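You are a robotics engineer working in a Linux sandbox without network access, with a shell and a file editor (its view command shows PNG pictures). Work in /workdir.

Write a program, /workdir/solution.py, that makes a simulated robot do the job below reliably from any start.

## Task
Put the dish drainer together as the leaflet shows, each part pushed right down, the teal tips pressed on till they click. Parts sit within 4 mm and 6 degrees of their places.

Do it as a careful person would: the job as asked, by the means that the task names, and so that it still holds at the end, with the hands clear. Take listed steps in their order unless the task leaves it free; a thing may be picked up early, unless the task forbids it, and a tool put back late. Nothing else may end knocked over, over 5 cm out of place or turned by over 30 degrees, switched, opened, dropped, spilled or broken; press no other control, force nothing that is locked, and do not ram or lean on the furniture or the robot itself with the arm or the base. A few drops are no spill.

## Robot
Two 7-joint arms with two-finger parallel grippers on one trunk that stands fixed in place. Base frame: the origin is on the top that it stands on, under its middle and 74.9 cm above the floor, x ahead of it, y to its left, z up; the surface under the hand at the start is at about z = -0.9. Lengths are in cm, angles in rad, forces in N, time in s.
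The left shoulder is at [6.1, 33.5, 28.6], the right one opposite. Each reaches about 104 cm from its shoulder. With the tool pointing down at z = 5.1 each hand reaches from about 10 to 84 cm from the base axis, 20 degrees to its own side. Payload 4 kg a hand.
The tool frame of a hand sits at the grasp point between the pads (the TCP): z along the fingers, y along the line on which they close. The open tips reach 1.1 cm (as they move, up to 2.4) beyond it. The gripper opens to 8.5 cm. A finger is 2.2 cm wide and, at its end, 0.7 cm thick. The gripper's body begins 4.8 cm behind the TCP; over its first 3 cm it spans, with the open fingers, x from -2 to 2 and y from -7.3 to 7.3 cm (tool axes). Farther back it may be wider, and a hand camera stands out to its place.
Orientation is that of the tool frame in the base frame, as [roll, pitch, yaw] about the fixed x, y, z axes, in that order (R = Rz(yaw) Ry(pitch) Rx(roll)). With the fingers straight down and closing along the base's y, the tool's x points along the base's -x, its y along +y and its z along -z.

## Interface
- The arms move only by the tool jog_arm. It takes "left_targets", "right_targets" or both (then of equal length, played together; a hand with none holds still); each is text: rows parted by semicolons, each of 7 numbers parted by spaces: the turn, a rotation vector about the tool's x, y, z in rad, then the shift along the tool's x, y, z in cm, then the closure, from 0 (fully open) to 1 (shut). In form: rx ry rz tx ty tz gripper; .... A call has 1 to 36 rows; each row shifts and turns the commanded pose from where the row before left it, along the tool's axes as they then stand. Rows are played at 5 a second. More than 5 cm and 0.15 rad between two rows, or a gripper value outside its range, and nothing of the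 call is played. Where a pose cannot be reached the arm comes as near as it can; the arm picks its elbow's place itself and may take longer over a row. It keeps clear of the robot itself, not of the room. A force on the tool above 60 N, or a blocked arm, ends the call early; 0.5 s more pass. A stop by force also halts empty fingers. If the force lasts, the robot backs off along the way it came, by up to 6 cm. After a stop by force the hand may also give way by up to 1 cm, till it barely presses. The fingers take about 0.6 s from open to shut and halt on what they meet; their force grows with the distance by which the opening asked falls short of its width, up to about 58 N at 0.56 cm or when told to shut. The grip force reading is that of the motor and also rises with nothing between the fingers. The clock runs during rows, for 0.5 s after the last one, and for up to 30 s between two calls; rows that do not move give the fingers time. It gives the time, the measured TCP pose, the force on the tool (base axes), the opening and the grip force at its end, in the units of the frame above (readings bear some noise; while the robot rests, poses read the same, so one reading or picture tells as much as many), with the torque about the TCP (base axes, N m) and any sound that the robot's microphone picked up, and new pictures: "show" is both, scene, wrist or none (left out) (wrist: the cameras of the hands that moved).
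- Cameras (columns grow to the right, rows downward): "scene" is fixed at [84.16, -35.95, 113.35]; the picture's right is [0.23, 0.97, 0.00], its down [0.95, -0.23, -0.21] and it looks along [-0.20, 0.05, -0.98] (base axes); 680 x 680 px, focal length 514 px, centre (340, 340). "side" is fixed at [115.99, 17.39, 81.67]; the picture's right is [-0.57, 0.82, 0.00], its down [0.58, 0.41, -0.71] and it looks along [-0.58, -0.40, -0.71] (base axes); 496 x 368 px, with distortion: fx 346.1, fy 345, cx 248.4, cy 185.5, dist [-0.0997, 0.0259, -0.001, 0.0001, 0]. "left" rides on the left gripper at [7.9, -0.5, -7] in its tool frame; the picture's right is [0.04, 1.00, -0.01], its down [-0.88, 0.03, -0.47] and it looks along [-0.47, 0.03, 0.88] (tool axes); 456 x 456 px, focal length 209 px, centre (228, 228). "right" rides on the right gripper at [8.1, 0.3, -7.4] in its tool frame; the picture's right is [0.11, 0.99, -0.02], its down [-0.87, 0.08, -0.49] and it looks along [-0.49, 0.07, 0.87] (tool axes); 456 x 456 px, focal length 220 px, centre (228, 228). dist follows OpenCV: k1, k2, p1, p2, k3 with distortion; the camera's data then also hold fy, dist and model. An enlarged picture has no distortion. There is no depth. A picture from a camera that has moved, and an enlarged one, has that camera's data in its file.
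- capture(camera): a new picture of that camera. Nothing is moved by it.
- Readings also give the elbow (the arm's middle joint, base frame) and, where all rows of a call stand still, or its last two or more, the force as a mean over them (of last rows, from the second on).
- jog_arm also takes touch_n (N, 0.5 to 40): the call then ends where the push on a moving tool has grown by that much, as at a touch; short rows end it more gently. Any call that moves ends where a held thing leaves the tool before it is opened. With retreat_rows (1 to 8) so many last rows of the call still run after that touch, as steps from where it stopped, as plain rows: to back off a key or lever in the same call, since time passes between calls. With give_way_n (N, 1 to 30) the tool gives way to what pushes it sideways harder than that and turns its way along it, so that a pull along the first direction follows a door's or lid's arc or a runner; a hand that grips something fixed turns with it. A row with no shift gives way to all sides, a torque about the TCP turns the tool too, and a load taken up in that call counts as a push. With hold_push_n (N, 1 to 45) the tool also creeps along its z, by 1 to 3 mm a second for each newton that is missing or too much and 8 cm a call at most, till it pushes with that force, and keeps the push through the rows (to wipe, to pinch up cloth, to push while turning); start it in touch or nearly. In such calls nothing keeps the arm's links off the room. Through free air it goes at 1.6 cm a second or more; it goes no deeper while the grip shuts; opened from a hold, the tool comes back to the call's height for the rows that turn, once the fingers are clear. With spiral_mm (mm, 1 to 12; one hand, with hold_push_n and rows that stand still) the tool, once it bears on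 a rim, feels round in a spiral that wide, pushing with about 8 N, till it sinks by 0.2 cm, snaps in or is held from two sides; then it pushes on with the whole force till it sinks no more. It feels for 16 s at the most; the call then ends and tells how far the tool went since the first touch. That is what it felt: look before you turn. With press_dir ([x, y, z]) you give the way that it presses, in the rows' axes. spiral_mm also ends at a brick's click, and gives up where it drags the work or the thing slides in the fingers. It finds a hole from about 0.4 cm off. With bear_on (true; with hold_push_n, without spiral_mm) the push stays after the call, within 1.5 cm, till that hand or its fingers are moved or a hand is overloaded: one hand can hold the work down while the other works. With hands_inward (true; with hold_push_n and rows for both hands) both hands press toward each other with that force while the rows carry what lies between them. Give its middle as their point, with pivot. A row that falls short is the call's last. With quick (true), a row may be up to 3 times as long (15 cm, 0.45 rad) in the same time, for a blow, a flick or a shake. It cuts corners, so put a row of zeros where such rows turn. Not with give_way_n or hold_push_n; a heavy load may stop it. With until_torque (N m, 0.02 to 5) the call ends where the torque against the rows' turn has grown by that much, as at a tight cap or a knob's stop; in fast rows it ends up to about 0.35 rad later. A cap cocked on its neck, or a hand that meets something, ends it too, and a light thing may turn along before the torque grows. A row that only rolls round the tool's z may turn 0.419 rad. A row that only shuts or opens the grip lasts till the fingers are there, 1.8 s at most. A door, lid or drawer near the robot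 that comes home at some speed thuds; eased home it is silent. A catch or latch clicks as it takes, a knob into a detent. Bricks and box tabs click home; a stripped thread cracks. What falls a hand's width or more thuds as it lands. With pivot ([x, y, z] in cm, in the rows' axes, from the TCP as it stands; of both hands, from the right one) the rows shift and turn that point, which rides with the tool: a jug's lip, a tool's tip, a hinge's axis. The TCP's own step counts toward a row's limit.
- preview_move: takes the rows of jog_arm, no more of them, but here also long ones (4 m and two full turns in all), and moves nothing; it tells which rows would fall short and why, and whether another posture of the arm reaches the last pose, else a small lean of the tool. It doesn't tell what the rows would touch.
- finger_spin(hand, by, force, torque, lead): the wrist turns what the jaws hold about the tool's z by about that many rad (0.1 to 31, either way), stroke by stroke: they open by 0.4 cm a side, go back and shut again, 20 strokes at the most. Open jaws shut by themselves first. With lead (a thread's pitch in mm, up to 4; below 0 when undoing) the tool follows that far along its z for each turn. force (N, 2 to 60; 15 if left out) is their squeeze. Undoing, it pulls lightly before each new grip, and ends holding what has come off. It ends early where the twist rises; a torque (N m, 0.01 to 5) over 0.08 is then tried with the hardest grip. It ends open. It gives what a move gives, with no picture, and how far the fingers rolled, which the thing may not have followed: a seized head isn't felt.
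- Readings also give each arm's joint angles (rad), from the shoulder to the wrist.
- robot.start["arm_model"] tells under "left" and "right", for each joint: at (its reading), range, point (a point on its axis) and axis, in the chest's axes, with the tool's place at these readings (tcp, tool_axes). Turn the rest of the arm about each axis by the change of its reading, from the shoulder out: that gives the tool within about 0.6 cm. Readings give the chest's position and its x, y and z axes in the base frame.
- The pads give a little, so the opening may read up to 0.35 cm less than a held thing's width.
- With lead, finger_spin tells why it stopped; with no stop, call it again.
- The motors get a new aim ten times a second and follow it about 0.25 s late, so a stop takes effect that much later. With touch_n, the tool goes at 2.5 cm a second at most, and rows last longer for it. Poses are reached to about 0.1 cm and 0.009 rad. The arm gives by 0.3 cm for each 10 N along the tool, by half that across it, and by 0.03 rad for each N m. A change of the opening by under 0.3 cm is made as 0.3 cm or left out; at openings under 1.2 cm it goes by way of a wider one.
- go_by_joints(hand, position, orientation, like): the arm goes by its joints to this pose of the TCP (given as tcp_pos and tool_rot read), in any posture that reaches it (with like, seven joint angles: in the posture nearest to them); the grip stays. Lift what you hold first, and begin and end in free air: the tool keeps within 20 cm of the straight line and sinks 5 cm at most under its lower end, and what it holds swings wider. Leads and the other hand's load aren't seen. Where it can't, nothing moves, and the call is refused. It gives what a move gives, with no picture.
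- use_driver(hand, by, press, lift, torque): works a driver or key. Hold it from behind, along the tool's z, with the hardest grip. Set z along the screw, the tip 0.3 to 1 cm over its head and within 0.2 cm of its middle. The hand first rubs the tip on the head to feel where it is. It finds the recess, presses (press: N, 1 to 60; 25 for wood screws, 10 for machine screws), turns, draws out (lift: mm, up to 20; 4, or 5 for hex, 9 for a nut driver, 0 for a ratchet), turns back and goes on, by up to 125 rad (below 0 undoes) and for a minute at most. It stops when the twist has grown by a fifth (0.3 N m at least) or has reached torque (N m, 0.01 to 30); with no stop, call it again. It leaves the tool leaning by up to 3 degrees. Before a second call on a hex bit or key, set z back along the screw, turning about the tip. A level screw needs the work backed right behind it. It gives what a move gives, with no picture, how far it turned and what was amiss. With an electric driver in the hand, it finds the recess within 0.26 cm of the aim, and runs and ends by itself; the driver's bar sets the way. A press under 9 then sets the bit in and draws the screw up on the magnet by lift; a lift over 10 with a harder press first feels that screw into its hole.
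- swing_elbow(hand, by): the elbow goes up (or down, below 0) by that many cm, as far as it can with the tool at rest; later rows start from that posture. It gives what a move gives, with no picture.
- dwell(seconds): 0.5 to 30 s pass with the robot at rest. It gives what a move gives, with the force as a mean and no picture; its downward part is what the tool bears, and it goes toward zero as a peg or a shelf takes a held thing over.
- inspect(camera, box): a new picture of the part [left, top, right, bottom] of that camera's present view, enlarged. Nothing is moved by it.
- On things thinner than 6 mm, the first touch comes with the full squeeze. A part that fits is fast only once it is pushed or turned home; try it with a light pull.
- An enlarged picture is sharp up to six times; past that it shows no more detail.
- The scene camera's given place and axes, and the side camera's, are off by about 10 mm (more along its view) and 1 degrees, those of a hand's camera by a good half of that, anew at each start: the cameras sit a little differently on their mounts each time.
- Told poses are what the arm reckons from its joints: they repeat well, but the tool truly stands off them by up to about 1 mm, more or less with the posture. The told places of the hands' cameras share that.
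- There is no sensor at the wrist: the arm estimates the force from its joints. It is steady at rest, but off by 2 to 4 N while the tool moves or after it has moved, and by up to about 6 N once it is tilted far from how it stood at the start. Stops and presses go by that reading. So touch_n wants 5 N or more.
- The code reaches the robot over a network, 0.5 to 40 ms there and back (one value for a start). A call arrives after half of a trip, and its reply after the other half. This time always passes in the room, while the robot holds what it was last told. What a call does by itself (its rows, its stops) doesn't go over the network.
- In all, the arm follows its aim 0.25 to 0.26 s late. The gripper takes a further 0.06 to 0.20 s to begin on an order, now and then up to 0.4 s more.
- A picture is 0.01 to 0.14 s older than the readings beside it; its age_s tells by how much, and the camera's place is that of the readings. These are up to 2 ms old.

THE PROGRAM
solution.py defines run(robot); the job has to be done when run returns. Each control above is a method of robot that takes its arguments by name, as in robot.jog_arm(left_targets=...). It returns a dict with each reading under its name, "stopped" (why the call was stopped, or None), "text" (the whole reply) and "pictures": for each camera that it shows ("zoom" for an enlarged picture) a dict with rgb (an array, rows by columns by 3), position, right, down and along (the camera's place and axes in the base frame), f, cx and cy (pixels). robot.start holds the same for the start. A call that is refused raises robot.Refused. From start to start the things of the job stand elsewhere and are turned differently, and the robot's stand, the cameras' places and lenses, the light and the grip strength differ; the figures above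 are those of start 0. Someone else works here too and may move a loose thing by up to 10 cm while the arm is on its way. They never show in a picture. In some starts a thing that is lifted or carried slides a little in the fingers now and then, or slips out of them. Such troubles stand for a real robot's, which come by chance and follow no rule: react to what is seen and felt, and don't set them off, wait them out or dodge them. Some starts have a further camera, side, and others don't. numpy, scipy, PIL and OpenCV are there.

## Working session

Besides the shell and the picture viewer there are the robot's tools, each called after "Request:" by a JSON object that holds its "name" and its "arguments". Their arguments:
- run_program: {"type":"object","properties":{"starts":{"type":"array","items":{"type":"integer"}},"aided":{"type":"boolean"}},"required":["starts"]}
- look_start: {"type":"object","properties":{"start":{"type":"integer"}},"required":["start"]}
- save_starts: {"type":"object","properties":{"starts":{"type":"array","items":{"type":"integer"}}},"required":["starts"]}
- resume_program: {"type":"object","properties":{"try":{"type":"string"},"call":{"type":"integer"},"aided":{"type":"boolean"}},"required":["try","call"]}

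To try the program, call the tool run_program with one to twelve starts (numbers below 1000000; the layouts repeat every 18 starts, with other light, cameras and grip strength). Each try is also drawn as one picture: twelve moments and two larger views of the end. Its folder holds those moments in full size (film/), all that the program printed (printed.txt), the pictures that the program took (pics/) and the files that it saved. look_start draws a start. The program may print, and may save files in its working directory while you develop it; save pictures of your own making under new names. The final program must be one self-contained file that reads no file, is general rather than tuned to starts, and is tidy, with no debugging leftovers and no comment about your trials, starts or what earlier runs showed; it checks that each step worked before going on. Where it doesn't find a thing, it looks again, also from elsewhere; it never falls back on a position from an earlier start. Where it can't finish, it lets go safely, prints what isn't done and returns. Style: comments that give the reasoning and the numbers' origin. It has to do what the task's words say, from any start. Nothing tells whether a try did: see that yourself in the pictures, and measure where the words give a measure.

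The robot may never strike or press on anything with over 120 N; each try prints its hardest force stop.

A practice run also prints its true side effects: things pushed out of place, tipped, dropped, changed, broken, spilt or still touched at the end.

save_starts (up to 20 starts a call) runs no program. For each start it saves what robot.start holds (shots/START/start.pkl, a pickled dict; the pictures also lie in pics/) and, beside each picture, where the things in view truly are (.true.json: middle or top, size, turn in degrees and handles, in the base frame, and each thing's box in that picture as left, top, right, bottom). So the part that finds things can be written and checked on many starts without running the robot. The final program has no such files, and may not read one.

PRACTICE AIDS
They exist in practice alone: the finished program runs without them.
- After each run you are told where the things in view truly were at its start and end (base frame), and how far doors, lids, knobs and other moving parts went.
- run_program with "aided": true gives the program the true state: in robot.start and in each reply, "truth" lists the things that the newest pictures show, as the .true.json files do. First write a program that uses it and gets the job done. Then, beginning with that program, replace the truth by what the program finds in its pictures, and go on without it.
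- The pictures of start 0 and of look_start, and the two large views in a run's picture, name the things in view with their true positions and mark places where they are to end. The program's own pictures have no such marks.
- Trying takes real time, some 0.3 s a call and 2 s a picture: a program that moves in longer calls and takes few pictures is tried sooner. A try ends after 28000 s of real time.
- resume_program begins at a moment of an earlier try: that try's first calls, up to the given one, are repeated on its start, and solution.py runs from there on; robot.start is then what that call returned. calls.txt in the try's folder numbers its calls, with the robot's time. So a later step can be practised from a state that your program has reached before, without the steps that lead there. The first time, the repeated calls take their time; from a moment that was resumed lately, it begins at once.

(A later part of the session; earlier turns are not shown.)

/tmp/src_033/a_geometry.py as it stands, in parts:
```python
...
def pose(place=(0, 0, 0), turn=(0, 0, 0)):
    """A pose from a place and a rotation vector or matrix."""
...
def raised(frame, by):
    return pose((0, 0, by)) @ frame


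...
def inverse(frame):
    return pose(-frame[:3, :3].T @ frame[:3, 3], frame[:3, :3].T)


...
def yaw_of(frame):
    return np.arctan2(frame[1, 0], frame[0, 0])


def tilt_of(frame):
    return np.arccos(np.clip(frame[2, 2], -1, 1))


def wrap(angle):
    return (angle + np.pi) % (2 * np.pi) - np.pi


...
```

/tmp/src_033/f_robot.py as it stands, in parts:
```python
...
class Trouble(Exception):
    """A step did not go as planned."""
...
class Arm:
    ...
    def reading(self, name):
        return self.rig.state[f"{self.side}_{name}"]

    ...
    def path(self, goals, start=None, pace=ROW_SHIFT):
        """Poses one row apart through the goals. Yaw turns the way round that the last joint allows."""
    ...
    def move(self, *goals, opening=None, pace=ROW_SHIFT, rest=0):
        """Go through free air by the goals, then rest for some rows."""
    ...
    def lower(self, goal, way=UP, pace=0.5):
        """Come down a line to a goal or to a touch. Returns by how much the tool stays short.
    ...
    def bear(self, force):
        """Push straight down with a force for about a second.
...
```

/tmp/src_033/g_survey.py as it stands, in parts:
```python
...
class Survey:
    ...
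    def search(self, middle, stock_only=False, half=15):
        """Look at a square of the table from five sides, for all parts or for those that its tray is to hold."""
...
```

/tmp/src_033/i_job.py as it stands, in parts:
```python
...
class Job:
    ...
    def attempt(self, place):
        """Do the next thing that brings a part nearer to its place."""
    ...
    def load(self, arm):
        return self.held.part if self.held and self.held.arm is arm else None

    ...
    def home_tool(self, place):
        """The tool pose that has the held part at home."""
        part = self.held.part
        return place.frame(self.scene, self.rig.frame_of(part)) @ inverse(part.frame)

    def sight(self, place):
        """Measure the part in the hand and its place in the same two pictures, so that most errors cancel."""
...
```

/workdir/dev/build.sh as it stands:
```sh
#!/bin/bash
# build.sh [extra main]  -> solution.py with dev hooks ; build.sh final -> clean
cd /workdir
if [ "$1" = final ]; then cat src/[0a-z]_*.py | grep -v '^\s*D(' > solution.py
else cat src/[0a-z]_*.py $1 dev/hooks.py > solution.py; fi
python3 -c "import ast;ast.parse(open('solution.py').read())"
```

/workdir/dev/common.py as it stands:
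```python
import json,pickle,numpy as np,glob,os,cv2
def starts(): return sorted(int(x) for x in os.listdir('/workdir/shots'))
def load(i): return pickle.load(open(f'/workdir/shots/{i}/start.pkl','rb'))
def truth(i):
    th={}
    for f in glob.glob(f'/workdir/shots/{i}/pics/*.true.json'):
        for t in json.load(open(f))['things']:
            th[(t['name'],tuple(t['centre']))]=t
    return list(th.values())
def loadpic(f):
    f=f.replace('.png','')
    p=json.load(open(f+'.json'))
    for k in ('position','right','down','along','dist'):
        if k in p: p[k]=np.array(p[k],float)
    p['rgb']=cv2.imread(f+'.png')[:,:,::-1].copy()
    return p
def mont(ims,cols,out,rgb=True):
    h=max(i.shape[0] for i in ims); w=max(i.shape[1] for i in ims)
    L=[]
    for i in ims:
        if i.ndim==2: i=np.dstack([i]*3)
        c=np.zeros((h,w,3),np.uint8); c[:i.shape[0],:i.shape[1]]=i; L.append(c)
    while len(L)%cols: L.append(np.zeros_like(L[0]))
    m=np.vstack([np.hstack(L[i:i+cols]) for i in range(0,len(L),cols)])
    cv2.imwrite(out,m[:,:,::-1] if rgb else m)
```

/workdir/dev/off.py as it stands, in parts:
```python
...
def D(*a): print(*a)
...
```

```bash
cat > /workdir/solution.py <<'E'
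def run(robot):
    def show(m):
        q=robot.capture(camera='right')
        T=q.get('truth') or []
        T=T['things'] if isinstance(T,dict) else T
        print(m.get('heard'),m.get('t'),m.get('left_tcp_pos'),m.get('left_gripper_width'),m.get('left_force'),[(t.get('centre'),t.get('tilt')) for t in T if 'divider' in t['name']])
    show(robot.jog_arm(left_targets='; '.join(['0 0 0 0 0 0.5 0.14']*9)))
    for i in range(6):
        show(robot.dwell(seconds=0.6))
    for g in (0.2,0.26,0.32,0.38,0.5,1):
        show(robot.jog_arm(left_targets='0 0 0 0 0 0 %f'%g))
    for i in range(3):
        show(robot.jog_arm(left_targets='0 0 0 0 0 -0.7 1'))
E
cd /workdir; grep -l -E "no longer|has been moved" runs/*/dev.txt | while read f; do echo $f; grep -E -B12 -m1 "no longer where|has been moved" $f | grep -E "PLAN|TROUBLE|pre-grasp" | tail -3 | cut -c1-130;  grep -E -A14 -m1 "no longer where|has been moved" $f | grep -E "FOUND|confirm|gone" | cut -c1-130; done 2>/dev/null | head -80
```

```text
runs/011_start3/dev.txt
 377.6 #327 === PLAN 7 divider left cost 0.3 at [63.003 42.324  0.428] lean 0.00 open 2.0
 381.8 #329 pre-grasp 0.73 186 [ 0.198 -0.756  0.007] [-0.058 -0.029 -0.   ]
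 381.8 #329 TROUBLE the divider is no longer where it was
runs/012_start3/dev.txt
 390.3 #335 === PLAN 7 divider left cost 0.3 at [62.978 42.325  0.399] lean 0.00 open 2.0
 394.4 #337 pre-grasp 0.65 186 [ 0.203 -0.772  0.001] [ 0.026 -0.013 -0.019]
 394.4 #337 TROUBLE the divider is no longer where it was
runs/012_start4/dev.txt
 247.2 #210 === PLAN 3 tall hoop right cost 0.1 at [ 62.333 -33.614   0.066] lean 0.00 open 2.4
 250.6 #212 pre-grasp 0.99 246 [ 0.623  0.115 -0.056] [ 0.014 -0.061 -0.021]
 250.6 #212 TROUBLE the tall hoop is no longer where it was
runs/012_start5/dev.txt
 494.3 #427 === PLAN 10 peg left cost 0.0 at [51.173 18.256 -0.226] lean 0.00 open 2.8
 497.3 #429 pre-grasp 0.88 128 [ 0.674 -0.101 -0.063] [-0.011 -0.077  0.   ]
 497.3 #429 TROUBLE the peg is no longer where it was
runs/014_start2/dev.txt
1039.5 #783 === PLAN 11 peg left cost 0.0 at [56.842 29.2   -0.184] lean 0.00 0.00 open 2.7 [0.   0.   1.15]
1043.2 #785 pre-grasp 0.89 135 [-0.014  0.037 -0.   ] [-0.001  0.     0.   ]
1043.2 #786 TROUBLE a peg near the peg has been moved
runs/014_start7/dev.txt
 386.1 #302 === PLAN 3 tall hoop right cost 0.0 at [ 41.741 -50.24   -0.102] lean 0.00 0.00 open 2.4 [0.    0.    0.747]
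 404.0 #307 pre-grasp 0.09 232 [ 0.011  0.016 -0.   ] [ 0.    -0.    -0.007]
 404.0 #307 TROUBLE the tall hoop is no longer where it was
 423.5 #333   gone? tall hoop 0.06 1023 [ 40.991 -60.715  -0.092]
 423.5 #333   gone? tall hoop 0.17 1003 [ 43.478 -55.139  -0.093]
 423.5 #333   gone? tall hoop 0.2 990 [ 41.752 -50.224  -0.102]
 423.5 #333   confirm tall hoop 0.07 870 [ 58.442 -56.243  -0.059] tilt 0.00 yaw 1.59 overlap 0.00
 423.5 #333   confirm tall hoop 0.09 1121 [ 41.483 -62.466  -0.059] tilt 0.00 yaw 3.10 overlap 0.00
 423.5 #333   confirm tall hoop 0.32 1224 [ 43.546 -57.513  -0.06 ] tilt 0.00 yaw 0.27 overlap 0.00
 423.5 #333   confirm tall hoop 0.11 1067 [ 34.33  -35.406  -0.059] tilt 0.00 yaw -0.09 overlap 0.00
 423.5 #333   confirm tall hoop 0.1 906 [ 57.071 -59.37   -0.058] tilt 0.00 yaw 1.44 overlap 0.00
 423.5 #333   confirm tall hoop 0.28 1174 [ 37.693 -55.539  -0.059] tilt 0.00 yaw 2.16 overlap 0.00
 423.5 #333   confirm tall hoop 0.05 1069 [ 59.09  -48.145  -0.059] tilt 0.00 yaw 1.15 overlap 0.00
 423.5 #333   confirm tall hoop 0.09 1002 [ 57.148 -51.364  -0.059] tilt 0.00 yaw 1.63 overlap 0.06
 423.5 #333   confirm tall hoop 0.05 1136 [ 58.879 -51.142  -0.059] tilt 0.00 yaw 1.19 overlap 0.00
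 423.5 #333   confirm tall hoop 0.28 1037 [ 39.482 -51.797  -0.059] tilt 0.00 yaw 0.16 overlap 0.03
runs/015_start7/dev.txt
 513.5 #403 === PLAN 7 divider left cost 0.4 at [65.628 10.247 -0.051] lean 0.05 0.00 open 2.0 [0.    0.    1.037]
 520.3 #406 pre-grasp 0.29 182 [ 0.085 -0.02   0.004] [0.    0.005 0.017]
 520.3 #406 TROUBLE the divider is no longer where it was
 542.6 #432   gone? divider 0.26 461 [65.713 10.227 -0.047]
 542.6 #432   FOUND divider 0.87 596 [65.981 10.564  2.141] up [-0.006 -0.978 -0.207]
runs/015_start9/dev.txt
 881.9 #755 === PLAN 10 peg left cost 12.9 at [59.092 24.693  0.526] lean 0.63 0.94 open 1.8 [0.825 0.    2.175]
 889.8 #757 pre-grasp 0.26 138 [ 0.043 -0.017 -0.   ] [ 0.    -0.     0.014]
 889.8 #757 TROUBLE the peg is no longer where it was
runs/016_start29/dev.txt
1498.8 #1163 pre-grasp 0.52 62 [-0.014 -0.05   0.001] [-0.     0.    -0.013]
1505.7 #1166 pre-grasp 0.17 36 [-0.005 -0.031  0.   ] [-0.    0.   -0.01]
1505.7 #1166 TROUBLE the tip is no longer where it was
1522.1 #1193   gone? tip 0.37 188 [ 41.391 -19.297   2.608]
runs/016_start30/dev.txt
 945.4 #747 pre-grasp 0.81 140 [ 0.064 -0.006 -0.007] [-0.001 -0.001  0.002]
 950.7 #750 pre-grasp 0.04 142 [ 0.029 -0.03  -0.009] [-0.001 -0.001  0.001]
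 950.7 #750 TROUBLE the peg is no longer where it was
 971.4 #778   FOUND peg 1.0 531 [ 27.752 -54.584  -0.111] up [ 0.  1. -0.]
runs/016_start31/dev.txt
 421.3 #357 === PLAN 7 divider left cost 0.7 at [71.315 24.67  -0.233] lean 0.01 0.00 open 2.0 [0.    0.    1.038]
 428.2 #360 pre-grasp 0.42 175 [ 0.024 -0.009 -0.   ] [ 0.    -0.003 -0.001]
 428.2 #360 TROUBLE the divider is no longer where it was
runs/016_start32/dev.txt
 420.8 #355 === PLAN 7 divider left cost 0.3 at [56.653 46.043 -0.045] lean 0.02 0.00 open 2.0 [0.    0.    1.038]
 425.5 #357 pre-grasp 0.48 165 [-0.009 -0.015 -0.   ] [ 0.    -0.    -0.002]
 425.5 #357 TROUBLE the divider is no longer where it was
runs/018_start19/dev.txt
 456.0 #382 === PLAN 7 divider left cost 0.2 at [57.022 34.841 -0.264] lean 0.02 0.00 open 2.0 [0.    0.    1.038]
 462.1 #385 pre-grasp 0.5 129 [0.036 0.025 0.001] [ 0.002 -0.004  0.028]
 462.1 #385 TROUBLE the divider is no longer where it was
runs/018_start23/dev.txt
 727.7 #602 pre-grasp 0.98 85 [-0.104  0.027  0.   ] [-0.  0. -0.]
 732.4 #606 pre-grasp 0.02 90 [-0.004  0.001 -0.   ] [-0.  0. -0.]
 732.4 #606 TROUBLE the tip is no longer where it was
 755.1 #634   gone? tip 0.01 278 [62.826 23.192 -0.349]
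 755.1 #634   confirm tip 0.97 184 [56.498 28.863 -0.45 ] up [ 0. -0.  1.]
runs/018_start28/dev.txt
2302.3 #1945 pre-grasp 0.44 54 [-0.058  0.009 -0.   ] [0.    0.    0.003]
2319.4 #1956 pre-grasp 0.23 62 [ 0.001  0.009 -0.   ] [0.    0.    0.008]
2319.4 #1956 TROUBLE the tip is no longer where it was
runs/018_start35/dev.txt
```

Request:
{"name": "resume_program", "arguments": {"try": "033_start53", "call": 342, "aided": true}}

```text
start 53: the program ran to its end; ended at 451 s after 32 calls; force stops 0; side effects: dr divider on the floor; dr cup is still touched; picture: runs/037_start53/film.png
truly, at the start (base frame, cm): drainer base middle [53.6, -4.6, 1.2], turned 94.0 degrees; tall black hoop middle [69.0, -39.5, 5.4], turned -54.0 degrees; tall black hoop middle [55.9, -37.9, 5.4], turned 141.0 degrees; tall black hoop middle [54.7, -32.2, 5.4], turned 151.0 degrees; low teal hoop middle [58.9, -42.4, 3.6], turned -81.0 degrees; low teal hoop middle [65.0, -34.4, 3.6], turned -43.0 degrees; low teal hoop middle [65.5, -29.2, 3.6], turned -79.0 degrees; black peg middle [70.2, 22.0, 4.9], turned 157.0 degrees; black peg middle [67.5, 23.7, 4.9], turned 29.0 degrees; black peg middle [62.8, 19.9, 4.9], turned 42.0 degrees; black peg middle [55.2, 18.0, 4.9], turned -11.0 degrees; cutlery holder middle [57.0, 32.7, 4.4], turned -75.0 degrees; black divider middle [67.8, 34.2, 5.5], turned 105.0 degrees; teal tip middle [70.4, 29.6, 1.0], turned 10.0 degrees; teal tip middle [63.6, 25.8, 1.0], turned 115.0 degrees; teal tip middle [59.2, 26.7, 1.0], turned 97.0 degrees
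truly, at the end (base frame, cm): drainer base middle [53.7, -4.6, 1.2], turned 94.0 degrees; tall black hoop middle [51.4, -17.9, 6.4], turned -86.0 degrees; tall black hoop middle [51.2, -15.1, 6.4], turned 94.0 degrees; tall black hoop middle [51.1, -12.2, 6.4], turned 94.0 degrees; low teal hoop middle [50.9, -9.4, 4.6], turned -86.0 degrees; low teal hoop middle [50.5, -3.6, 4.6], turned -86.0 degrees; low teal hoop middle [50.7, -6.5, 4.6], turned -86.0 degrees; black peg middle [70.2, 22.0, 4.9], turned 157.0 degrees; black peg middle [67.5, 23.7, 4.9], turned 29.0 degrees; black peg middle [62.8, 19.9, 4.9], turned 42.0 degrees; black peg middle [55.2, 18.0, 4.9], turned -11.0 degrees; cutlery holder middle [57.0, 32.7, 6.5], turned -75.0 degrees; black divider middle [122.2, 41.9, -74.3], turned -20.0 degrees; teal tip middle [70.4, 29.6, 1.0], turned 10.0 degrees; teal tip middle [63.6, 25.8, 1.0], turned 115.0 degrees; teal tip middle [59.2, 26.7, 1.0], turned 97.0 degrees
None 436.2 [57.0, 32.65, 7.98] 7.31 [-0.1, 0.1, -0.2] [([67.8, 34.2, 5.5], 7)]
None 437.4 [57.03, 32.65, 8.03] 7.31 [0.0, 0.1, -0.3] [([67.8, 34.2, 5.5], 7)]
None 438.5 [57.02, 32.65, 8.02] 7.31 [-0.1, 0.2, -0.3] [([67.8, 34.2, 5.5], 7)]
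None 439.7 [57.02, 32.65, 8.02] 7.31 [0.0, 0.1, -0.2] [([67.8, 34.2, 5.5], 7)]
None 440.9 [57.02, 32.65, 8.03] 7.31 [-0.1, 0.2, -0.1] [([67.8, 34.2, 5.5], 7)]
None 442.0 [57.02, 32.65, 8.03] 7.31 [0.0, 0.0, -0.3] [([67.8, 34.2, 5.5], 7)]
None 443.2 [57.02, 32.65, 8.02] 7.31 [-0.1, 0.1, -0.3] [([67.8, 34.2, 5.5], 7)]
None 444.2 [57.02, 32.65, 8.02] 6.83 [-0.1, 0.1, -0.3] [([67.8, 34.2, 5.5], 7)]
None 445.1 [57.02, 32.65, 8.02] 6.33 [-0.1, 0.1, -0.3] [([67.8, 34.2, 5.5], 7)]
None 446.1 [57.02, 32.65, 8.01] 5.84 [-0.1, 0.1, -0.2] [([67.8, 34.2, 5.5], 7)]
None 447.0 [57.02, 32.64, 8.03] 5.75 [0.0, 0.1, 0.0] [([68.8, 34.5, 4.8], 31)]
thud 448.0 [57.03, 32.62, 8.02] 5.75 [0.3, -0.1, -0.6] [([109.3, 41.5, -73.7], 90)]
None 448.8 [57.03, 32.62, 8.02] 5.75 [0.2, 0.6, -0.5] [([122.2, 41.9, -74.3], 90)]
None 449.5 [56.96, 32.63, 8.69] 5.75 [-0.5, 0.1, -1.9] [([122.2, 41.9, -74.3], 90)]
None 450.3 [57.0, 32.65, 9.41] 5.75 [-0.8, 0.2, -2.4] [([122.2, 41.9, -74.3], 90)]
None 451.1 [56.96, 32.67, 10.1] 5.75 [-0.6, 0.5, -2.9] [([122.2, 41.9, -74.3], 90)]
```

```bash
cd /workdir/dev; cat > t18.py <<'E'
from off import *
import glob,re,os
for d in sorted(glob.glob('/workdir/runs/0*_start*')):
    name=os.path.basename(d)
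    if int(name[:3]) not in (12,13,14,15,16,17,18,23,33) or not os.path.exists(d+'/log.pkl'): continue
    txt=open(d+'/dev.txt').read()
    m=re.search(r'#(\d+) === PLAN 6 holder',txt); m2=re.search(r'#(\d+) === PLAN 7 divider.*\n((?:.*\n){1,6})',txt)
    if not m or not m2: continue
    import pickle
    meta,_=pickle.load(open(d+'/log.pkl','rb'))
    s=[x for x in meta if x['call']>int(m[1])][0]
    dv=[f for k,f,h,p in s['things'] if k=='divider']; tr=[f for k,f,h,p in s['things'] if k=='peg tray']
    if not dv or not tr: print(name,'none'); continue
    rel=inverse(tr[0]@pose(np.array([5.53,-7,0.5])*s['scale']))@dv[0]
    pg=re.findall(r'pre-grasp (\S+) \d+ (\[.*\])',m2[2])
    print(name,rel[:3,3].round(2),'yaw %.2f tilt %.3f'%(wrap(2*yaw_of(rel))/2,tilt_of(rel)),pg[:1],'TROUBLE' in m2[2])
E
python3 t18.py | cut -c1-170; for f in ../shots/*/pics/000_scene.true.json; do python3 -c "
import json,sys
d=json.load(open('$f')); d=d['things'] if isinstance(d,dict) else d
x=[(t['name'],t.get('tilt')) for t in d if t.get('tilt',0)>0]
if x: print('$f'.split('/')[2],x)"; done
```

```text
012_start1 [-0.05 -0.01  0.03] yaw -0.00 tilt 0.014 [('0.89', '[ 0.18  -0.195  0.002] [ 0.002 -0.039 -0.   ]')] False
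012_start3 [ 0.02 -0.05  0.03] yaw -0.00 tilt 0.008 [('0.65', '[ 0.203 -0.772  0.001] [ 0.026 -0.013 -0.019]')] True
012_start4 [ 0.05 -0.04  0.  ] yaw 0.00 tilt 0.049 [('0.81', '[ 0.031 -0.003 -0.014] [-0.009 -0.005  0.012]')] False
012_start5 [-0.02  0.04 -0.07] yaw -0.01 tilt 0.036 [('0.85', '[-0.003 -0.182 -0.008] [-0.024 -0.001 -0.005]')] False
013_start3 [ 0.01 -0.08  0.02] yaw -0.00 tilt 0.005 [('0.79', '[ 0.01  -0.026 -0.   ] [ 0.002 -0.006  0.012]')] False
013_start5 [ 0.03 -0.08 -0.01] yaw 0.00 tilt 0.049 [('0.88', '[-0.09  -0.01  -0.005] [-0.     0.001 -0.003]')] False
015_start7 [ 0.24 -0.93 -0.  ] yaw 0.03 tilt 0.050 [('0.29', '[ 0.085 -0.02   0.004] [0.    0.005 0.017]')] True
015_start9 [ 0.03 -0.06  0.  ] yaw -0.00 tilt 0.007 [('0.92', '[-0.027  0.032 -0.   ] [-0.001 -0.005  0.008]')] True
016_start18 [-0.   -0.07 -0.  ] yaw -0.00 tilt 0.043 [('0.88', '[ 0.124  0.005 -0.005] [-0.002 -0.011 -0.013]')] False
016_start24 [ 0.02 -0.06  0.02] yaw 0.00 tilt 0.051 [('0.81', '[-0.036  0.042 -0.003] [ 0.001  0.002 -0.   ]')] False
016_start29 [0.24 1.59 0.02] yaw 0.24 tilt 0.049 [('0.83', '[-0.016 -0.022  0.001] [-0.     0.001 -0.003]')] False
016_start30 [ 0.06 -0.09 -0.01] yaw -0.00 tilt 0.055 [('0.96', '[0.022 0.012 0.001] [-0.001 -0.003 -0.011]')] False
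016_start31 [ 0.03 -0.06 -0.  ] yaw -0.00 tilt 0.014 [('0.42', '[ 0.024 -0.009 -0.   ] [ 0.    -0.003 -0.001]')] True
016_start32 [ 0.   -0.03  0.01] yaw -0.00 tilt 0.018 [('0.48', '[-0.009 -0.015 -0.   ] [ 0.    -0.    -0.002]')] True
016_start34 [ 0.   -0.03 -0.  ] yaw 0.00 tilt 0.051 [('0.77', '[-0.016 -0.027 -0.002] [-0.     0.001 -0.001]')] False
016_start44 [-0.02 -0.07  0.03] yaw -0.00 tilt 0.051 [('0.83', '[ 0.038 -0.     0.002] [ 0.    -0.006  0.004]')] False
017_start47 [0.21 1.58 0.01] yaw 0.24 tilt 0.049 [('1.0', '[-0.027 -0.001  0.001] [-0.     0.001 -0.003]')] False
017_start49 [ 0.01  0.   -0.01] yaw 0.00 tilt 0.015 [('0.85', '[ 0.069 -0.021 -0.001] [ 0.001  0.012 -0.023]')] False
018_start19 [ 0.01 -0.03  0.03] yaw 0.00 tilt 0.017 [('0.5', '[0.036 0.025 0.001] [ 0.002 -0.004  0.028]')] True
018_start20 [ 0.01 -0.02 -0.01] yaw 0.00 tilt 0.012 [('0.85', '[-0.065  0.009  0.001] [-0.001 -0.007  0.002]')] False
018_start21 [ 0.02 -0.09 -0.01] yaw 0.00 tilt 0.004 [('0.94', '[0.057 0.004 0.   ] [ 0.003 -0.015 -0.033]')] False
018_start22 [-0.   -0.02 -0.02] yaw 0.00 tilt 0.052 [('0.7', '[ 0.005 -0.001 -0.   ] [ 0.001 -0.003 -0.003]')] False
018_start23 [ 0.04 -0.08  0.01] yaw 0.00 tilt 0.048 [('0.7', '[ 0.039 -0.013  0.002] [ 0.001 -0.008 -0.023]')] False
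018_start25 [ 0.28 -1.23  0.01] yaw 0.09 tilt 0.087 [('0.82', '[-0.05  -0.005 -0.005] [ 0.    -0.004 -0.004]')] False
018_start27 [ 0.01 -0.07 -0.01] yaw -0.00 tilt 0.006 [('0.93', '[-0.078  0.022  0.   ] [-0.001 -0.003  0.008]')] False
018_start28 [ 0.05 -0.09  0.03] yaw -0.00 tilt 0.043 [('0.89', '[-0.019  0.024  0.001] [-0.    -0.001  0.011]')] False
018_start33 [-0.13  1.64  0.02] yaw 0.27 tilt 0.059 [('0.83', '[ 0.004 -0.011 -0.   ] [0.    0.001 0.003]')] False
018_start35 [ 0.02 -0.04  0.02] yaw -0.00 tilt 0.049 [('0.8', '[-0.044  0.008  0.002] [ 0.    -0.003 -0.   ]')] False
023_start36 [64.81  2.68 -0.05] yaw 0.16 tilt 0.034 [('0.38', '[-0.033  0.035  0.001] [-0.     0.004  0.005]')] True
023_start37 [ 0.02 -0.04  0.01] yaw 0.00 tilt 0.017 [('0.67', '[-0.079 -0.067 -0.002] [ 0.01  -0.013 -0.003]')] False
023_start38 [ 0.   -0.05 -0.  ] yaw 0.00 tilt 0.012 [('0.92', '[-0.056  0.028  0.001] [-0.003 -0.01  -0.004]')] False
023_start39 [ 0.03 -0.05  0.01] yaw 0.00 tilt 0.012 [('0.9', '[-0.065 -0.049  0.001] [ 0.001 -0.002 -0.007]')] False
023_start40 [ 0.02 -0.07  0.02] yaw 0.00 tilt 0.046 [('0.88', '[-0.01  -0.026  0.001] [ 0.     0.001 -0.007]')] False
023_start41 [ 0.03 -0.07  0.01] yaw 0.00 tilt 0.046 [('0.95', '[-0.015 -0.025 -0.001] [ 0.    -0.003  0.004]')] False
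023_start42 [ 0.03 -0.04  0.  ] yaw 0.00 tilt 0.049 [('0.84', '[-0.043  0.016 -0.002] [ 0.002  0.002 -0.   ]')] False
023_start43 [ 0.03 -0.06  0.01] yaw -0.00 tilt 0.008 [('0.87', '[-0.078  0.     0.   ] [-0.    -0.004  0.001]')] True
023_start45 [ 0.01 -0.02 -0.01] yaw -0.00 tilt 0.009 [('0.9', '[-0.084  0.035  0.   ] [-0.001 -0.004  0.001]')] False
023_start46 [ 0.04 -0.08  0.01] yaw 0.00 tilt 0.044 [('0.9', '[-0.115  0.033  0.005] [-0.001  0.002 -0.002]')] False
033_start48 [-0.   -0.11  0.  ] yaw 0.00 tilt 0.060 [('0.95', '[ 0.05  -0.018  0.003] [-0.003 -0.006  0.012]')] False
033_start50 [ 0.02  0.01 -0.01] yaw -0.01 tilt 0.018 [('0.9', '[-0.032  0.001  0.001] [ 0.005 -0.007  0.007]')] False
033_start51 [-0.12  1.66  0.02] yaw 0.27 tilt 0.055 [('0.92', '[-0.004 -0.006  0.   ] [ 0.002 -0.009 -0.009]')] False
033_start52 [ 0.05 -0.    0.  ] yaw 0.01 tilt 0.052 [('0.83', '[0.036 0.013 0.002] [ 0.003 -0.003 -0.002]')] False
033_start53 [-0.54  1.19 -0.  ] yaw -0.05 tilt 0.119 [('0.17', '[ 0.068  0.021 -0.008] [-0.002 -0.002 -0.015]')] True
033_start54 [-0.02 -0.01  0.01] yaw -0.00 tilt 0.048 [('0.47', '[ 0.021 -0.02  -0.002] [ 0.    -0.001  0.004]')] True
033_start55 [-0.01 -0.03  0.02] yaw -0.00 tilt 0.016 [('0.91', '[-0.035 -0.036 -0.001] [ 0.012 -0.018 -0.004]')] False
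033_start56 [ 0.01 -0.07  0.  ] yaw 0.00 tilt 0.006 [('0.88', '[-0.062  0.032  0.   ] [-0.    -0.001 -0.002]')] False
033_start57 [ 0.05 -0.04  0.01] yaw 0.00 tilt 0.051 [('0.86', '[-0.06  -0.019 -0.003] [-0.002  0.009  0.008]')] False
033_start58 [-0.    0.05 -0.  ] yaw -0.00 tilt 0.054 [('0.98', '[-0.02  -0.009  0.001] [ 0.    -0.003 -0.003]')] False
0 [('black divider', 3)]
1 [('black divider', 1)]
10 [('black divider', 3)]
11 [('black divider', 3)]
12 [('black divider', 3)]
123457 [('black divider', 3)]
13 [('black divider', 1)]
14 [('black divider', 1)]
15 [('black divider', 3)]
16 [('black divider', 3)]
17 [('black divider', 3)]
18 [('black divider', 3)]
19 [('black divider', 1)]
2 [('black divider', 1)]
20 [('black divider', 1)]
22 [('black divider', 3)]
23 [('black divider', 3)]
24 [('black divider', 3)]
25 [('black divider', 5)]
26 [('black divider', 3)]
271828 [('black divider', 3)]
28 [('black divider', 3)]
29 [('black divider', 3)]
30 [('black divider', 3)]
31 [('black divider', 1)]
314159 [('black divider', 3)]
32 [('black divider', 1)]
33 [('black divider', 3)]
34 [('black divider', 3)]
35 [('black divider', 3)]
36 [('black divider', 3)]
4 [('black divider', 3)]
40 [('black divider', 3)]
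42 [('black divider', 3)]
46 [('black divider', 3)]
48 [('black divider', 3)]
5 [('black divider', 3)]
53 [('black divider', 7)]
6 [('black divider', 3)]
7 [('black divider', 4)]
777777 [('black divider', 3)]
9 [('black divider', 1)]
```

```bash
cd /workdir/runs/037_start53/pics; ls | head -40 | tr '\n' ' '; python3 - <<'E'
import glob,cv2,numpy as np
fs=sorted(glob.glob('*right.png'))
print(len(fs))
ims=[cv2.imread(f) for f in fs]
cv2.imwrite('/tmp/m.png',np.hstack([ims[i] for i in (-8,-7,-6,-5)]))
E
```

```text
379_zoom.json 379_zoom.png 381_right.json 381_right.png 383_right.json 383_right.png 385_right.json 385_right.png 387_right.json 387_right.png 389_right.json 389_right.png 391_right.json 391_right.png 393_right.json 393_right.png 395_right.json 395_right.png 397_right.json 397_right.png 399_right.json 399_right.png 401_right.json 401_right.png 403_right.json 403_right.png 405_right.json 405_right.png 407_right.json 407_right.png 409_right.json 409_right.png 411_right.json 411_right.png 16
```

View /tmp/m.png

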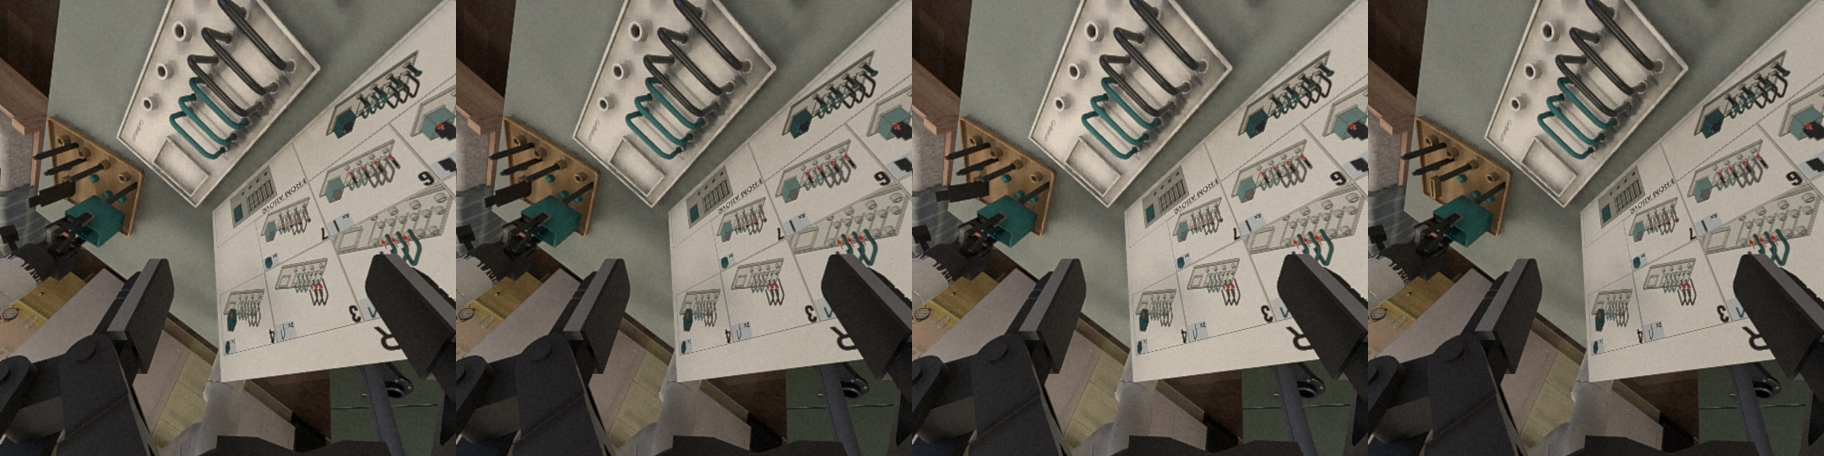

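```bash
cd /workdir; cat src/g_survey.py
```

```text
# --------------------------------------------------------------------------
# Surveying the table with the hand cameras.
# --------------------------------------------------------------------------

OVER_LEAFLET = 32.0     # a TCP height that clears the standing leaflet (26 cm) and all else
OVER_KIT = 13.0         # the height above the table that clears the parts on the trays and the fitted ones

MOUNT_ERROR = np.repeat([0.8, 0.012], 3)    # the hand cameras' stated error
FOUND, SURE = 0.5, 0.72     # the shares of its edges that a thing has to show: at least, and to leave no doubt

# Camera stations round a target: cm outward, cm to the left, twist of the hand, height.
# Calibration needs both twists to tell the mount from the base's place, and several heights for the scale.
CALIBRATION_STATIONS = [(-8, 0, 0.0, 50), (2, 0, -1.3, 36), (16, 0, 0.0, 40), (2, 0, 1.3, 36), (6, 0, 0.0, 25)]
SEARCH_STATIONS = [(0, 24, 0.8, 41), (20, 0, 0.0, 41), (0, -24, -0.8, 41), (-14, 0, 0.0, 43), (0, 0, 0.0, 41)]


def settling(thing, across=0.5, up=0.003, tilt=1e-4, yaw=0.1):
    """The leeway of a thing that stays on its support. Only the divider can rock, in its stand."""
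    if thing.kind == "divider" and tilt_of(thing.frame) < 0.2:
        return np.array([across, across, up, 0.1 * across, tilt, yaw]), pose(UP)
    return leeway(across, up, tilt, yaw, pose((0, 0, HEIGHT.get(thing.kind, 0) / 2), thing.frame[:3, :3].T))


def showing(thing):
    """Wood on a table of any colour shows fewer of its edges than the parts do, and so does a rounded tip."""
    return 0.6 if thing.kind in TRAYS else 0.94 if thing.kind == "tip" else 1.0


class Survey:
    """Takes the cameras round the table to fill the scene and to keep it true."""

    def __init__(self, rig):
        self.rig, self.scene = rig, rig.scene
        self.fresh = False  # whether nothing has been taken since the last recount
        self.fruitless = 0  # how many recounts have ended with a part missing

    # ---- Getting about

    @staticmethod
    def home(arm):
        """Out to the arm's own side, clear of the work and of the other arm."""
        side = np.sign(arm.shoulder[1])
        return pointing_down(arm.shoulder + [28, side * 26, 11], side * 0.75)

    def park(self, arm):
        """Send an arm home, and undo any twist that its joints have gathered."""
        if length(arm.aim[:3, 3] - self.home(arm)[:3, 3]) > 2:
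            arm.travel(self.home(arm), OVER_LEAFLET + 6)     # with room for a held part
        if abs(wrap(arm.joints[[2, 4]])).max() > 0.4:
            arm.unwind(self.home(arm))

    def views_from(self, arm, stations, points, finest):
        """Look at some points from stations round them."""
        self.park(self.rig.other(arm))
        target, views = (points.min(0) + points.max(0)) / 2, []
        for outward, left, twist, height in stations:
            eye = np.append(target[:2], height) + apply(turned(z=arm.bearing(target)), [outward, left, 0])
            for _ in range(3):
                tool = arm.within_reach(arm.looking_at(target, eye, arm.bearing(eye) + twist))
                eye = apply(tool, self.scene.brackets[arm.side][:3, 3])
            over_target = max(length(end[:2, 3] - target[:2]) for end in (arm.aim, tool)) < 12
            arm.travel(tool, 0 if over_target else OVER_LEAFLET, opening=WIDE)
            views = self.rig.look(arm.side, points, 2.0, finest) + views    # the last, central station leads
        return views

    # ---- The base, the cameras and the trays

    def begin(self):
        """Find the base, calibrate both cameras on it, then find the trays and what stands on them."""
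        rig, scene = self.rig, self.scene
        for arm in rig.arms.values():
            arm.move(arm.within_reach(raised(arm.aim, 42 - arm.aim[2, 3])), opening=WIDE)
        lookouts = {side: [] for side in rig.arms}
        for ahead, aside in ((45, 22), (52, 35), (35, 16)):
            for side, arm in rig.arms.items():
                arm.unwind(pointing_down((ahead, aside * np.sign(arm.shoulder[1]), 44), 0, 0.3))
            latest = {side: rig.look(side, finest=0.13) for side in rig.arms}
            for side in rig.arms:
                lookouts[side] += latest[side]
            if self.find_base(latest):
                break
        else:
            raise Trouble("the drainer's base was not found")
        self.calibrate()
        self.find_trays(lookouts.values())
        trays, scene.things = scene.all("peg tray") + scene.all("hoop tray"), [scene.base]
        for tray in trays:      # each is found anew from close by, where its sockets show better
            self.search(tray.frame[:3, 3], stock_only=True)
        if any(map(self.missing, KIT)):
            self.recount(scene.base.frame[:3, 3])

    def find_base(self, lookouts):
        """Seek the base in each camera's views by itself, as the cameras do not yet agree."""
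        guesses = []
        for views in lookouts.values():
            planes = Planes(views, (52, 0), np.array([36, 56]))
            guesses += [(*planes.flat_guesses("base", scale, -0.5)[0], scale, views)
                        for scale in np.arange(0.88, 1.12, 0.03)]
        for _, frame, self.scene.scale, views in sorted(guesses, key=lambda guess: -guess[0])[:3]:
            base = Thing("base", frame)
            share, _ = self.scene.fit({base: leeway(1, 0.3, 0.02, 0.05)}, views, FROM_GUESS, scale=True)[base]
            D("base guess", round(share, 2), self.scene.scale, frame[:3, 3], yaw_of(frame))
            if share > FOUND:
                base.frame = pose(base.frame[:3, 3], (0, 0, yaw_of(base.frame)))
                self.scene.things.append(base)
                return True
        return False

    def calibrate(self):
        """Find how each camera truly sits, and the kit's scale, from views of the level base."""
        rig, scene, base = self.rig, self.scene, self.scene.base
        for arm in rig.arms.values():
            views = self.views_from(arm, CALIBRATION_STATIONS, scene.balls([base], 5)[:, :3], 0.06)
            stations = [list(group) for _, group in itertools.groupby(views, lambda view: view.station)]
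            views = [view for station in stations if self.lock_on(station) for view in station]
            free, mount = {base: leeway(2, 2, 1e-4, 0.05)}, (arm.side, MOUNT_ERROR)
            scene.fit(free, views, FROM_NEAR[2:], 0.03, mount, scale=True)
            D("CAL0", scene.scale * 30, base.frame[:3, 3], scene.mounts[arm.side][:3, 3], turn_of(scene.mounts[arm.side]))
            # The finger tips in the picture tie the camera to the place that matters most.
            pads = Thing("pads", np.eye(4))
            pads.hand = arm.side
            views += rig.look(arm.side, SHAPES["pads"].at(arm.tool).skin(2)[:, :3])
            result = scene.fit(free | {pads: None}, views, FROM_NEAR, 0.03, mount, scale=True)
            D("CAL1", scene.scale * 30, base.frame[:3, 3], scene.mounts[arm.side][:3, 3], turn_of(scene.mounts[arm.side]), np.array(list(result.values()))[:, 0], len(views))
            if result[base][0] < 0.7:
                raise Trouble(f"the {arm.side} camera could not be calibrated")
            self.park(arm)

    def lock_on(self, views):
        """Turn and shift a camera station until the base that it sees falls on the known one."""
        scene, base = self.scene, self.scene.base
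        yaws = yaw_of(base.frame) + np.arange(-0.06, 0.07, 0.02)
        planes = Planes(views, base.frame[:3, 3], 24)
        guesses = [planes.flat_guesses("base", scene.scale, scene.table + step, yaws)[0] for step in (-1.5, 0, 1.5)]
        seen = Thing("base", max(guesses, key=lambda guess: guess[0])[1])
        scene.things.remove(base)
        share, _ = scene.fit({seen: leeway(1, 1, 0.02, 0.05)}, views, FROM_GUESS)[seen]
        scene.things.append(base)
        for view in views:
            view.shift = inverse(view.frame) @ base.frame @ inverse(seen.frame) @ view.frame
        D("lock", round(share, 2), views[0].shift[:3, 3])
        return share > 0.7

    def follow_base(self, views):
        """Fit the base to these views, seeking it round its last place if it has been moved."""
        scene, base, last = self.scene, self.scene.base, self.scene.base.frame

        def fit_from(frame):
            scene.put(base, frame)
            for view in views:
                view.shift = np.eye(4)
            return scene.fit({base: leeway(0.5, 0.02, 1e-4, 0.03)}, views, FROM_GUESS, sway=0.1)[base][0]

        if fit_from(last) > SURE:
            return True
        yaws, guesses = yaw_of(last) + np.arange(-0.9, 0.9, 0.03), [last]
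        for _, group in itertools.groupby(views, lambda view: view.camera):
            planes = Planes(list(group), last[:3, 3], 32)
            guesses += [frame for _, frame in planes.flat_guesses("base", scene.scale, scene.table, yaws, 3)]
        share = fit_from(max(guesses, key=fit_from))
        D("  BASE refound", share, (base.frame - last)[:3, 3], yaw_of(base.frame) - yaw_of(last))
        if share < FOUND:
            scene.put(base, last)
        return share >= FOUND

    def find_trays(self, lookouts):
        """A tray only tells where to look first and what is in the fingers' way.

        The two differ by their sockets alone, so each is tried as either, and the better fit wins.
        """
        scene, fits = self.scene, []
        for views in lookouts:
            planes = Planes(views, views[0].eye, 52)
            fits += [self.fit_standing(kind, frame, views) for kind in filter(self.missing, TRAYS)
                     for _, frame in planes.flat_guesses(kind, scene.scale, scene.table, count=2)]
        for fit in sorted(fits, key=lambda fit: -evidence(fit[0] / showing(fit[2]), fit[1])):
            D("   tray", fit[2].kind, round(fit[0], 2), fit[1], fit[2].frame[:2, 3], round(yaw_of(fit[2].frame), 2))
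            self.admit(*fit, FOUND)

    # ---- The parts

    def missing(self, kind):
        return KIT.get(kind, 1) - len(self.scene.all(kind))

    def credible(self, share, count, thing, least):
        """Whether such a thing is missing, and this one shows enough of its edges, has room and rests."""
        enough = 80 if thing.kind == "tip" else 150     # a third of what five stations show of a free one
        return (self.missing(thing.kind) and thing not in self.scene.things and share > least * showing(thing)
                and count >= enough and self.scene.overlap(thing) < 0.25 and self.scene.supported(thing))

    def admit(self, share, count, thing, least):
        """Add a credible thing to the scene; chance edges give an evidence of up to 30."""
        if self.credible(share, count, thing, least) and evidence(share / showing(thing), count) > 35:
            D("  FOUND" if tilt_of(thing.frame) > 0.1 or least < SURE and thing.kind in KIT else "  confirm", thing.kind, round(share, 2), count, thing.frame[:3, 3], "up", thing.frame[2, :3])
            self.scene.things.append(thing)

    def recount(self, spot):
        """Search round a spot, then ever farther afield, until every part is accounted for."""
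        def by_distance(points):
            return sorted(points, key=lambda point: length(point - spot))

        flats = by_distance(thing.frame[:3, 3] for thing in self.scene.all(*FLAT_KINDS))
        ring = [spot + apply(turned(z=angle), [26, 0, 0]) for angle in np.arange(6) * np.pi / 3]
        table = by_distance(point for point in np.mgrid[24:77:26, -65:66:26, 0:1].reshape(3, -1).T)
        # After two searches of the whole table in vain, a third would show nothing new.
        queue, searched = [spot] + [*flats[:2], *ring, *flats[2:], *table] * (self.fruitless < 2), []
        while queue and (not searched or any(map(self.missing, KIT))):
            middle = np.clip(queue.pop(0), [22, -75, 0], [80, 75, 0])   # off the trunk, and within reach
            if all(length(middle - other) > 9 for other in searched):
                searched.append(middle)
                fits = [fit for fit in self.search(middle) if self.credible(*fit, FOUND)]
                if fits:    # most doubtful ones are shadows, but the likeliest is next looked at squarely
                    queue.insert(0, self.scene.centre(max(fits, key=lambda fit: evidence(*fit[:2]))[2]))
        self.fresh, self.fruitless = True, self.fruitless + any(map(self.missing, KIT))

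    def search(self, middle, stock_only=False, half=15):
        """Look at a square of the table from five sides, for all parts or for those that its tray is to hold."""
        busy = {thing.hand for thing in self.scene.things}
        arm = next(arm for arm in self.rig.nearest(middle) if arm.side not in busy)
        corners = np.array(list(itertools.product((-half, half), (-half, half), (0, 8))))
        corners = np.append(middle[:2], self.scene.table) + apply(turned(z=arm.bearing(middle)), corners)
        views = self.views_from(arm, SEARCH_STATIONS, corners, 0.07)
        D("SEARCH", middle[:2].round(3).tolist(), min(v.n for v in views), len(views))
        self.review(views, middle, half)
        planes = Planes(views, middle, half + 6)
        stock = [kind for tray in self.scene.all(*TRAYS) if planes.holds(tray.frame[:3, 3])
                 for kind in KIT if ("hoop" in kind) == ("hoop" in tray.kind)]
        return self.find_parts(views, planes, stock if stock_only else KIT)

    def review(self, views, middle, half):
        """Bring the known things round a middle up to date, and forget those that are gone."""
        scene, free = self.scene, {}
        if length(scene.base.frame[:2, 3] - middle[:2]) < half + 10 and self.follow_base(views):
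            free[scene.base] = None
        for thing in scene.all(*TRAYS) + scene.loose():
            if length(thing.frame[:2, 3] - middle[:2]) < 1.4 * half:
                last = thing.frame
                share, count = scene.locate(thing, settling(thing), views)
                if share > FOUND * showing(thing) and count >= 40:
                    free[thing] = settling(thing)
                elif count >= 40:
                    D("  gone?", thing.kind, round(share, 2), count, last[:3, 3])
                    scene.things.remove(thing)
                else:
                    thing.frame = last
        scene.fit(free, views, FROM_NEAR, sway=0.05)
        self.find_trays([views])

    def find_parts(self, views, planes, kinds):
        """Add the missing parts that clearly show. Returns all fits, for those that only may."""
        scene, standing, fallen = self.scene, [], []
        for place in scene.places:
            if (place.kind in kinds and self.missing(place.kind) and place.tried and not place.part
                    and planes.holds(place.frame(scene)[:3, 3])):
                standing.append(self.fit_seated(Thing(place.kind, place.frame(scene)), place, views))
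                self.admit(*standing[-1], SURE)
        for kind in filter(self.missing, kinds):
            for frame in planes.standing_guesses(kind, scene.scale, scene.table + TRAY_FLOOR * scene.scale):
                if self.missing(kind):
                    standing.append(self.fit_standing(kind, frame, views))
                    self.admit(*standing[-1], SURE)
        for kind in filter(self.missing, kinds):
            fits = [self.fit_fallen(kind, frame, views) for frame in planes.fallen_guesses(kind, scene, 10)]
            for fit in sorted(fits, key=lambda fit: -evidence(*fit[:2])):
                D("   fallen", kind, round(fit[0], 2), fit[1], (fit[2].frame @ scene.middle(kind))[:3, 3], "up", fit[2].frame[2, :3], "overlap %.2f gap %.2f" % (scene.overlap(fit[2]), scene.above_floor(fit[2])))
                self.admit(*fit, SURE)
            fallen += fits
        for fit in sorted(standing, key=lambda fit: -fit[0]):     # these may have lost their feet in a shadow
            self.admit(*fit, (FOUND + SURE) / 2)
        return standing + fallen

    def fit_standing(self, kind, guess, views):
        """Fit an upright thing from a guess, if there is room for it. Returns share, count, thing."""
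        thing = Thing(kind, guess)
        return *(self.scene.locate(thing, settling(thing), views) if self.scene.overlap(thing) < 0.6 else (0, 0)), thing

    def fit_seated(self, part, place, views):
        """Fit a part that is in its place, if perhaps not right down. Returns share, count, part."""
        scene, fits = self.scene, []
        if place.on:
            place.on.part.frame = place.on.frame(scene, place.on.part.frame)
        around = {place.host(scene): leeway(0.03, 0.02, 0.008, 0.02), scene.base: leeway(0.3, 0.05, 1e-4, 0.01)}
        scene.fit(around, views, FROM_NEAR, sway=0.1)
        for height in np.arange(0, max(place.depth, 1.1) + 0.1, 0.55):
            tilt = 0.02 if "hoop" in part.kind else 0.008   # hoops rock in their sockets
            if height > max(place.depth - 1, 0):            # and at the mouth any part may sit askew
                tilt = 0.12 if part.kind == "tip" else 0.05
            part.frame, play = raised(place.frame(scene, part.frame), height), leeway(0.08, 0.15, tilt, 0.008)
            share, count = scene.fit({part: play}, views, FROM_NEAR[1:3], hunt=[part])[part]
            fits.append((evidence(share - 0.06 * min(height, 1), count), part.frame, play))
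        _, part.frame, play = max(fits, key=lambda fit: fit[0])
        return *scene.fit(around | {part: play}, views, FROM_NEAR[1:], sway=0.1)[part], part

    def fit_fallen(self, kind, guess, views):
        """Fit a part from a rough guess that leaves open which end is which. Returns share, count, part."""
        scene, middle = self.scene, self.scene.middle(kind)
        if kind == "tip":       # it can rest on either end, on its side, or on its bevel
            turns = [turned(), turned(x=np.pi)] + [turned(z=k * np.pi / 4) @ turned(x=tilt)
                                                   for k in range(8) for tilt in (np.pi / 2, 2.45)]
            starts = [pose((guess @ middle)[:3, 3]) @ turn @ inverse(middle) for turn in turns]
        else:
            ways = {"holder": 4, "divider": 2, "peg": 2}.get(kind, 1)
            starts = [guess @ about(middle, turned(x=2 * np.pi * k / ways)) for k in range(ways)]
        play, fits = 0.2 if kind == "tip" else 0.08, []
        for _ in range(3):      # a guess can be farther off than one hunt goes
            for part in (Thing(kind, frame) for frame in starts):
                part.frame = raised(part.frame, max(0, -scene.above_floor(part)))
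                fits.append((*scene.locate(part, leeway(0.4, 0.4, play, play, middle), views), part))
            share, count, part = max(fits, key=lambda fit: evidence(*fit[:2]) if fit[1] > 50 else -np.inf)
            starts = [part.frame] if 0.35 < share < 0.9 else []

        # Most parts come to rest flat on a floor, which gives their tilt and height more exactly.
        up = part.frame[2, :3]
        if kind in ROUND_KINDS:     # spun so that its x axis is level
            part.frame, up = part.frame @ turned(z=-np.arctan2(up[0], up[1])), np.array([0, length(up[:2]), up[2]])
        face = np.sign(up) * (abs(up) == abs(up).max())
        if face @ up > np.cos(2 * play) and abs(scene.above_floor(part)) < 0.5:
            levelling = turned(*unit(np.cross(face, up)) * np.arccos(min(face @ up, 1)))
            flat = Thing(kind, part.frame @ about(middle, levelling))
            flat.frame = raised(flat.frame, -scene.above_floor(flat))
            fit = scene.locate(flat, settling(flat, 0.2), views)
            if fit[0] > share - 0.06:
                return max(fit[0], share), fit[1], flat
        return share, count, part

    def free_spot(self, arm):
        """The plainest patch of table, 20 cm wide, between an arm and the tray on its side."""
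        scene, side = self.scene, np.sign(arm.shoulder[1])
        middle = np.array([max(scene.base.frame[0, 3] - 22, 28), scene.base.frame[1, 3] + 40 * side, scene.table])
        self.park(self.rig.other(arm))
        eye = np.append(middle[:2], OVER_LEAFLET + 16)
        arm.travel(arm.within_reach(arm.looking_at(middle, eye, arm.bearing(middle))), OVER_LEAFLET + 6)
        planes = Planes(self.rig.look(arm.side), middle, 26)
        layers = np.array([planes.slice(feature, scene.table) for feature in ("blue", "teal")])
        bare = np.nanmedian(layers[:, 80:-80, 80:-80], (1, 2), keepdims=True)
        odd = np.nan_to_num(abs(layers - bare), nan=0.1).sum(0)
        known = scene.balls([thing for thing in scene.things if not thing.hand], 2)[:, :2]
        marks = planes.corner + np.argwhere(ndimage.uniform_filter(odd, 10).T[::10, ::10] > 0.4) * 10 * CELL
        scene.clutter[arm.side] = [(*mark, scene.table + height, 1.5) for mark in marks
                                   if length(known - mark).min() > 3 for height in (4, 7)]
        odd, taken = ndimage.uniform_filter(odd, int(20 / CELL)), np.r_[known, marks]

        def cost(spot):
            x, y = ((spot[:2] - planes.corner) / CELL).astype(int)
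            return (odd[y, x] + 0.004 * length(spot - middle) + 0.05 * max(0, 10 - length(taken - spot[:2]).min())
                    + 0.015 * max(0, 36 - length(spot[:2] - arm.shoulder[:2]))
                    + 0.03 * max(0, 38 - abs(spot[1] - scene.base.frame[1, 3])))    # toward the leaflet

        spot = min((middle + [x, y, 0] for x in range(-10, 15, 2) for y in range(-8, 15, 2)), key=cost)
        D("  SPOT", arm.side, spot, round(cost(spot), 2))
        return spot
```

```bash
cd /workdir/dev; cat > x5.py <<'E'

# hysteresis of an unclicked tip
def _press(self,arm,home,place,gripped):
    def log(tag): D(tag,(arm.tool-home)[:3,3],arm.reading("force"),arm.opening)
    for top in (10,14):
        arm.lower(raised(home,place.depth),pace=0.3); log('touch')
        for f in np.arange(2.5,top+1,2.5): arm.bear(f); log('push %.0f'%f)
        for f in np.arange(f-2.5,0,-2.5): arm.bear(f); log('back %.0f'%f)
        arm.bear(1); log('back 1')
        self.sight(place); D('  tip height',(arm.tool-self.home_tool(place))[:3,3])
        arm.bear(0); log('back 0')
        if top==10:
            arm.move(raised(home,1.5),pace=0.3); self.sight(place); home=self.home_tool(place); arm.move(raised(home,1.5)); arm.move(raised(home,1.5))
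    return 0.5
Job.press=_press
def _fill(self,place):
    if not place.part:
        self.attempt(place)
        raise Trouble('done')
Job.fill=_fill
E
python3 resume.py 033_start48:563 x5.py
```

```text
(no output)
```

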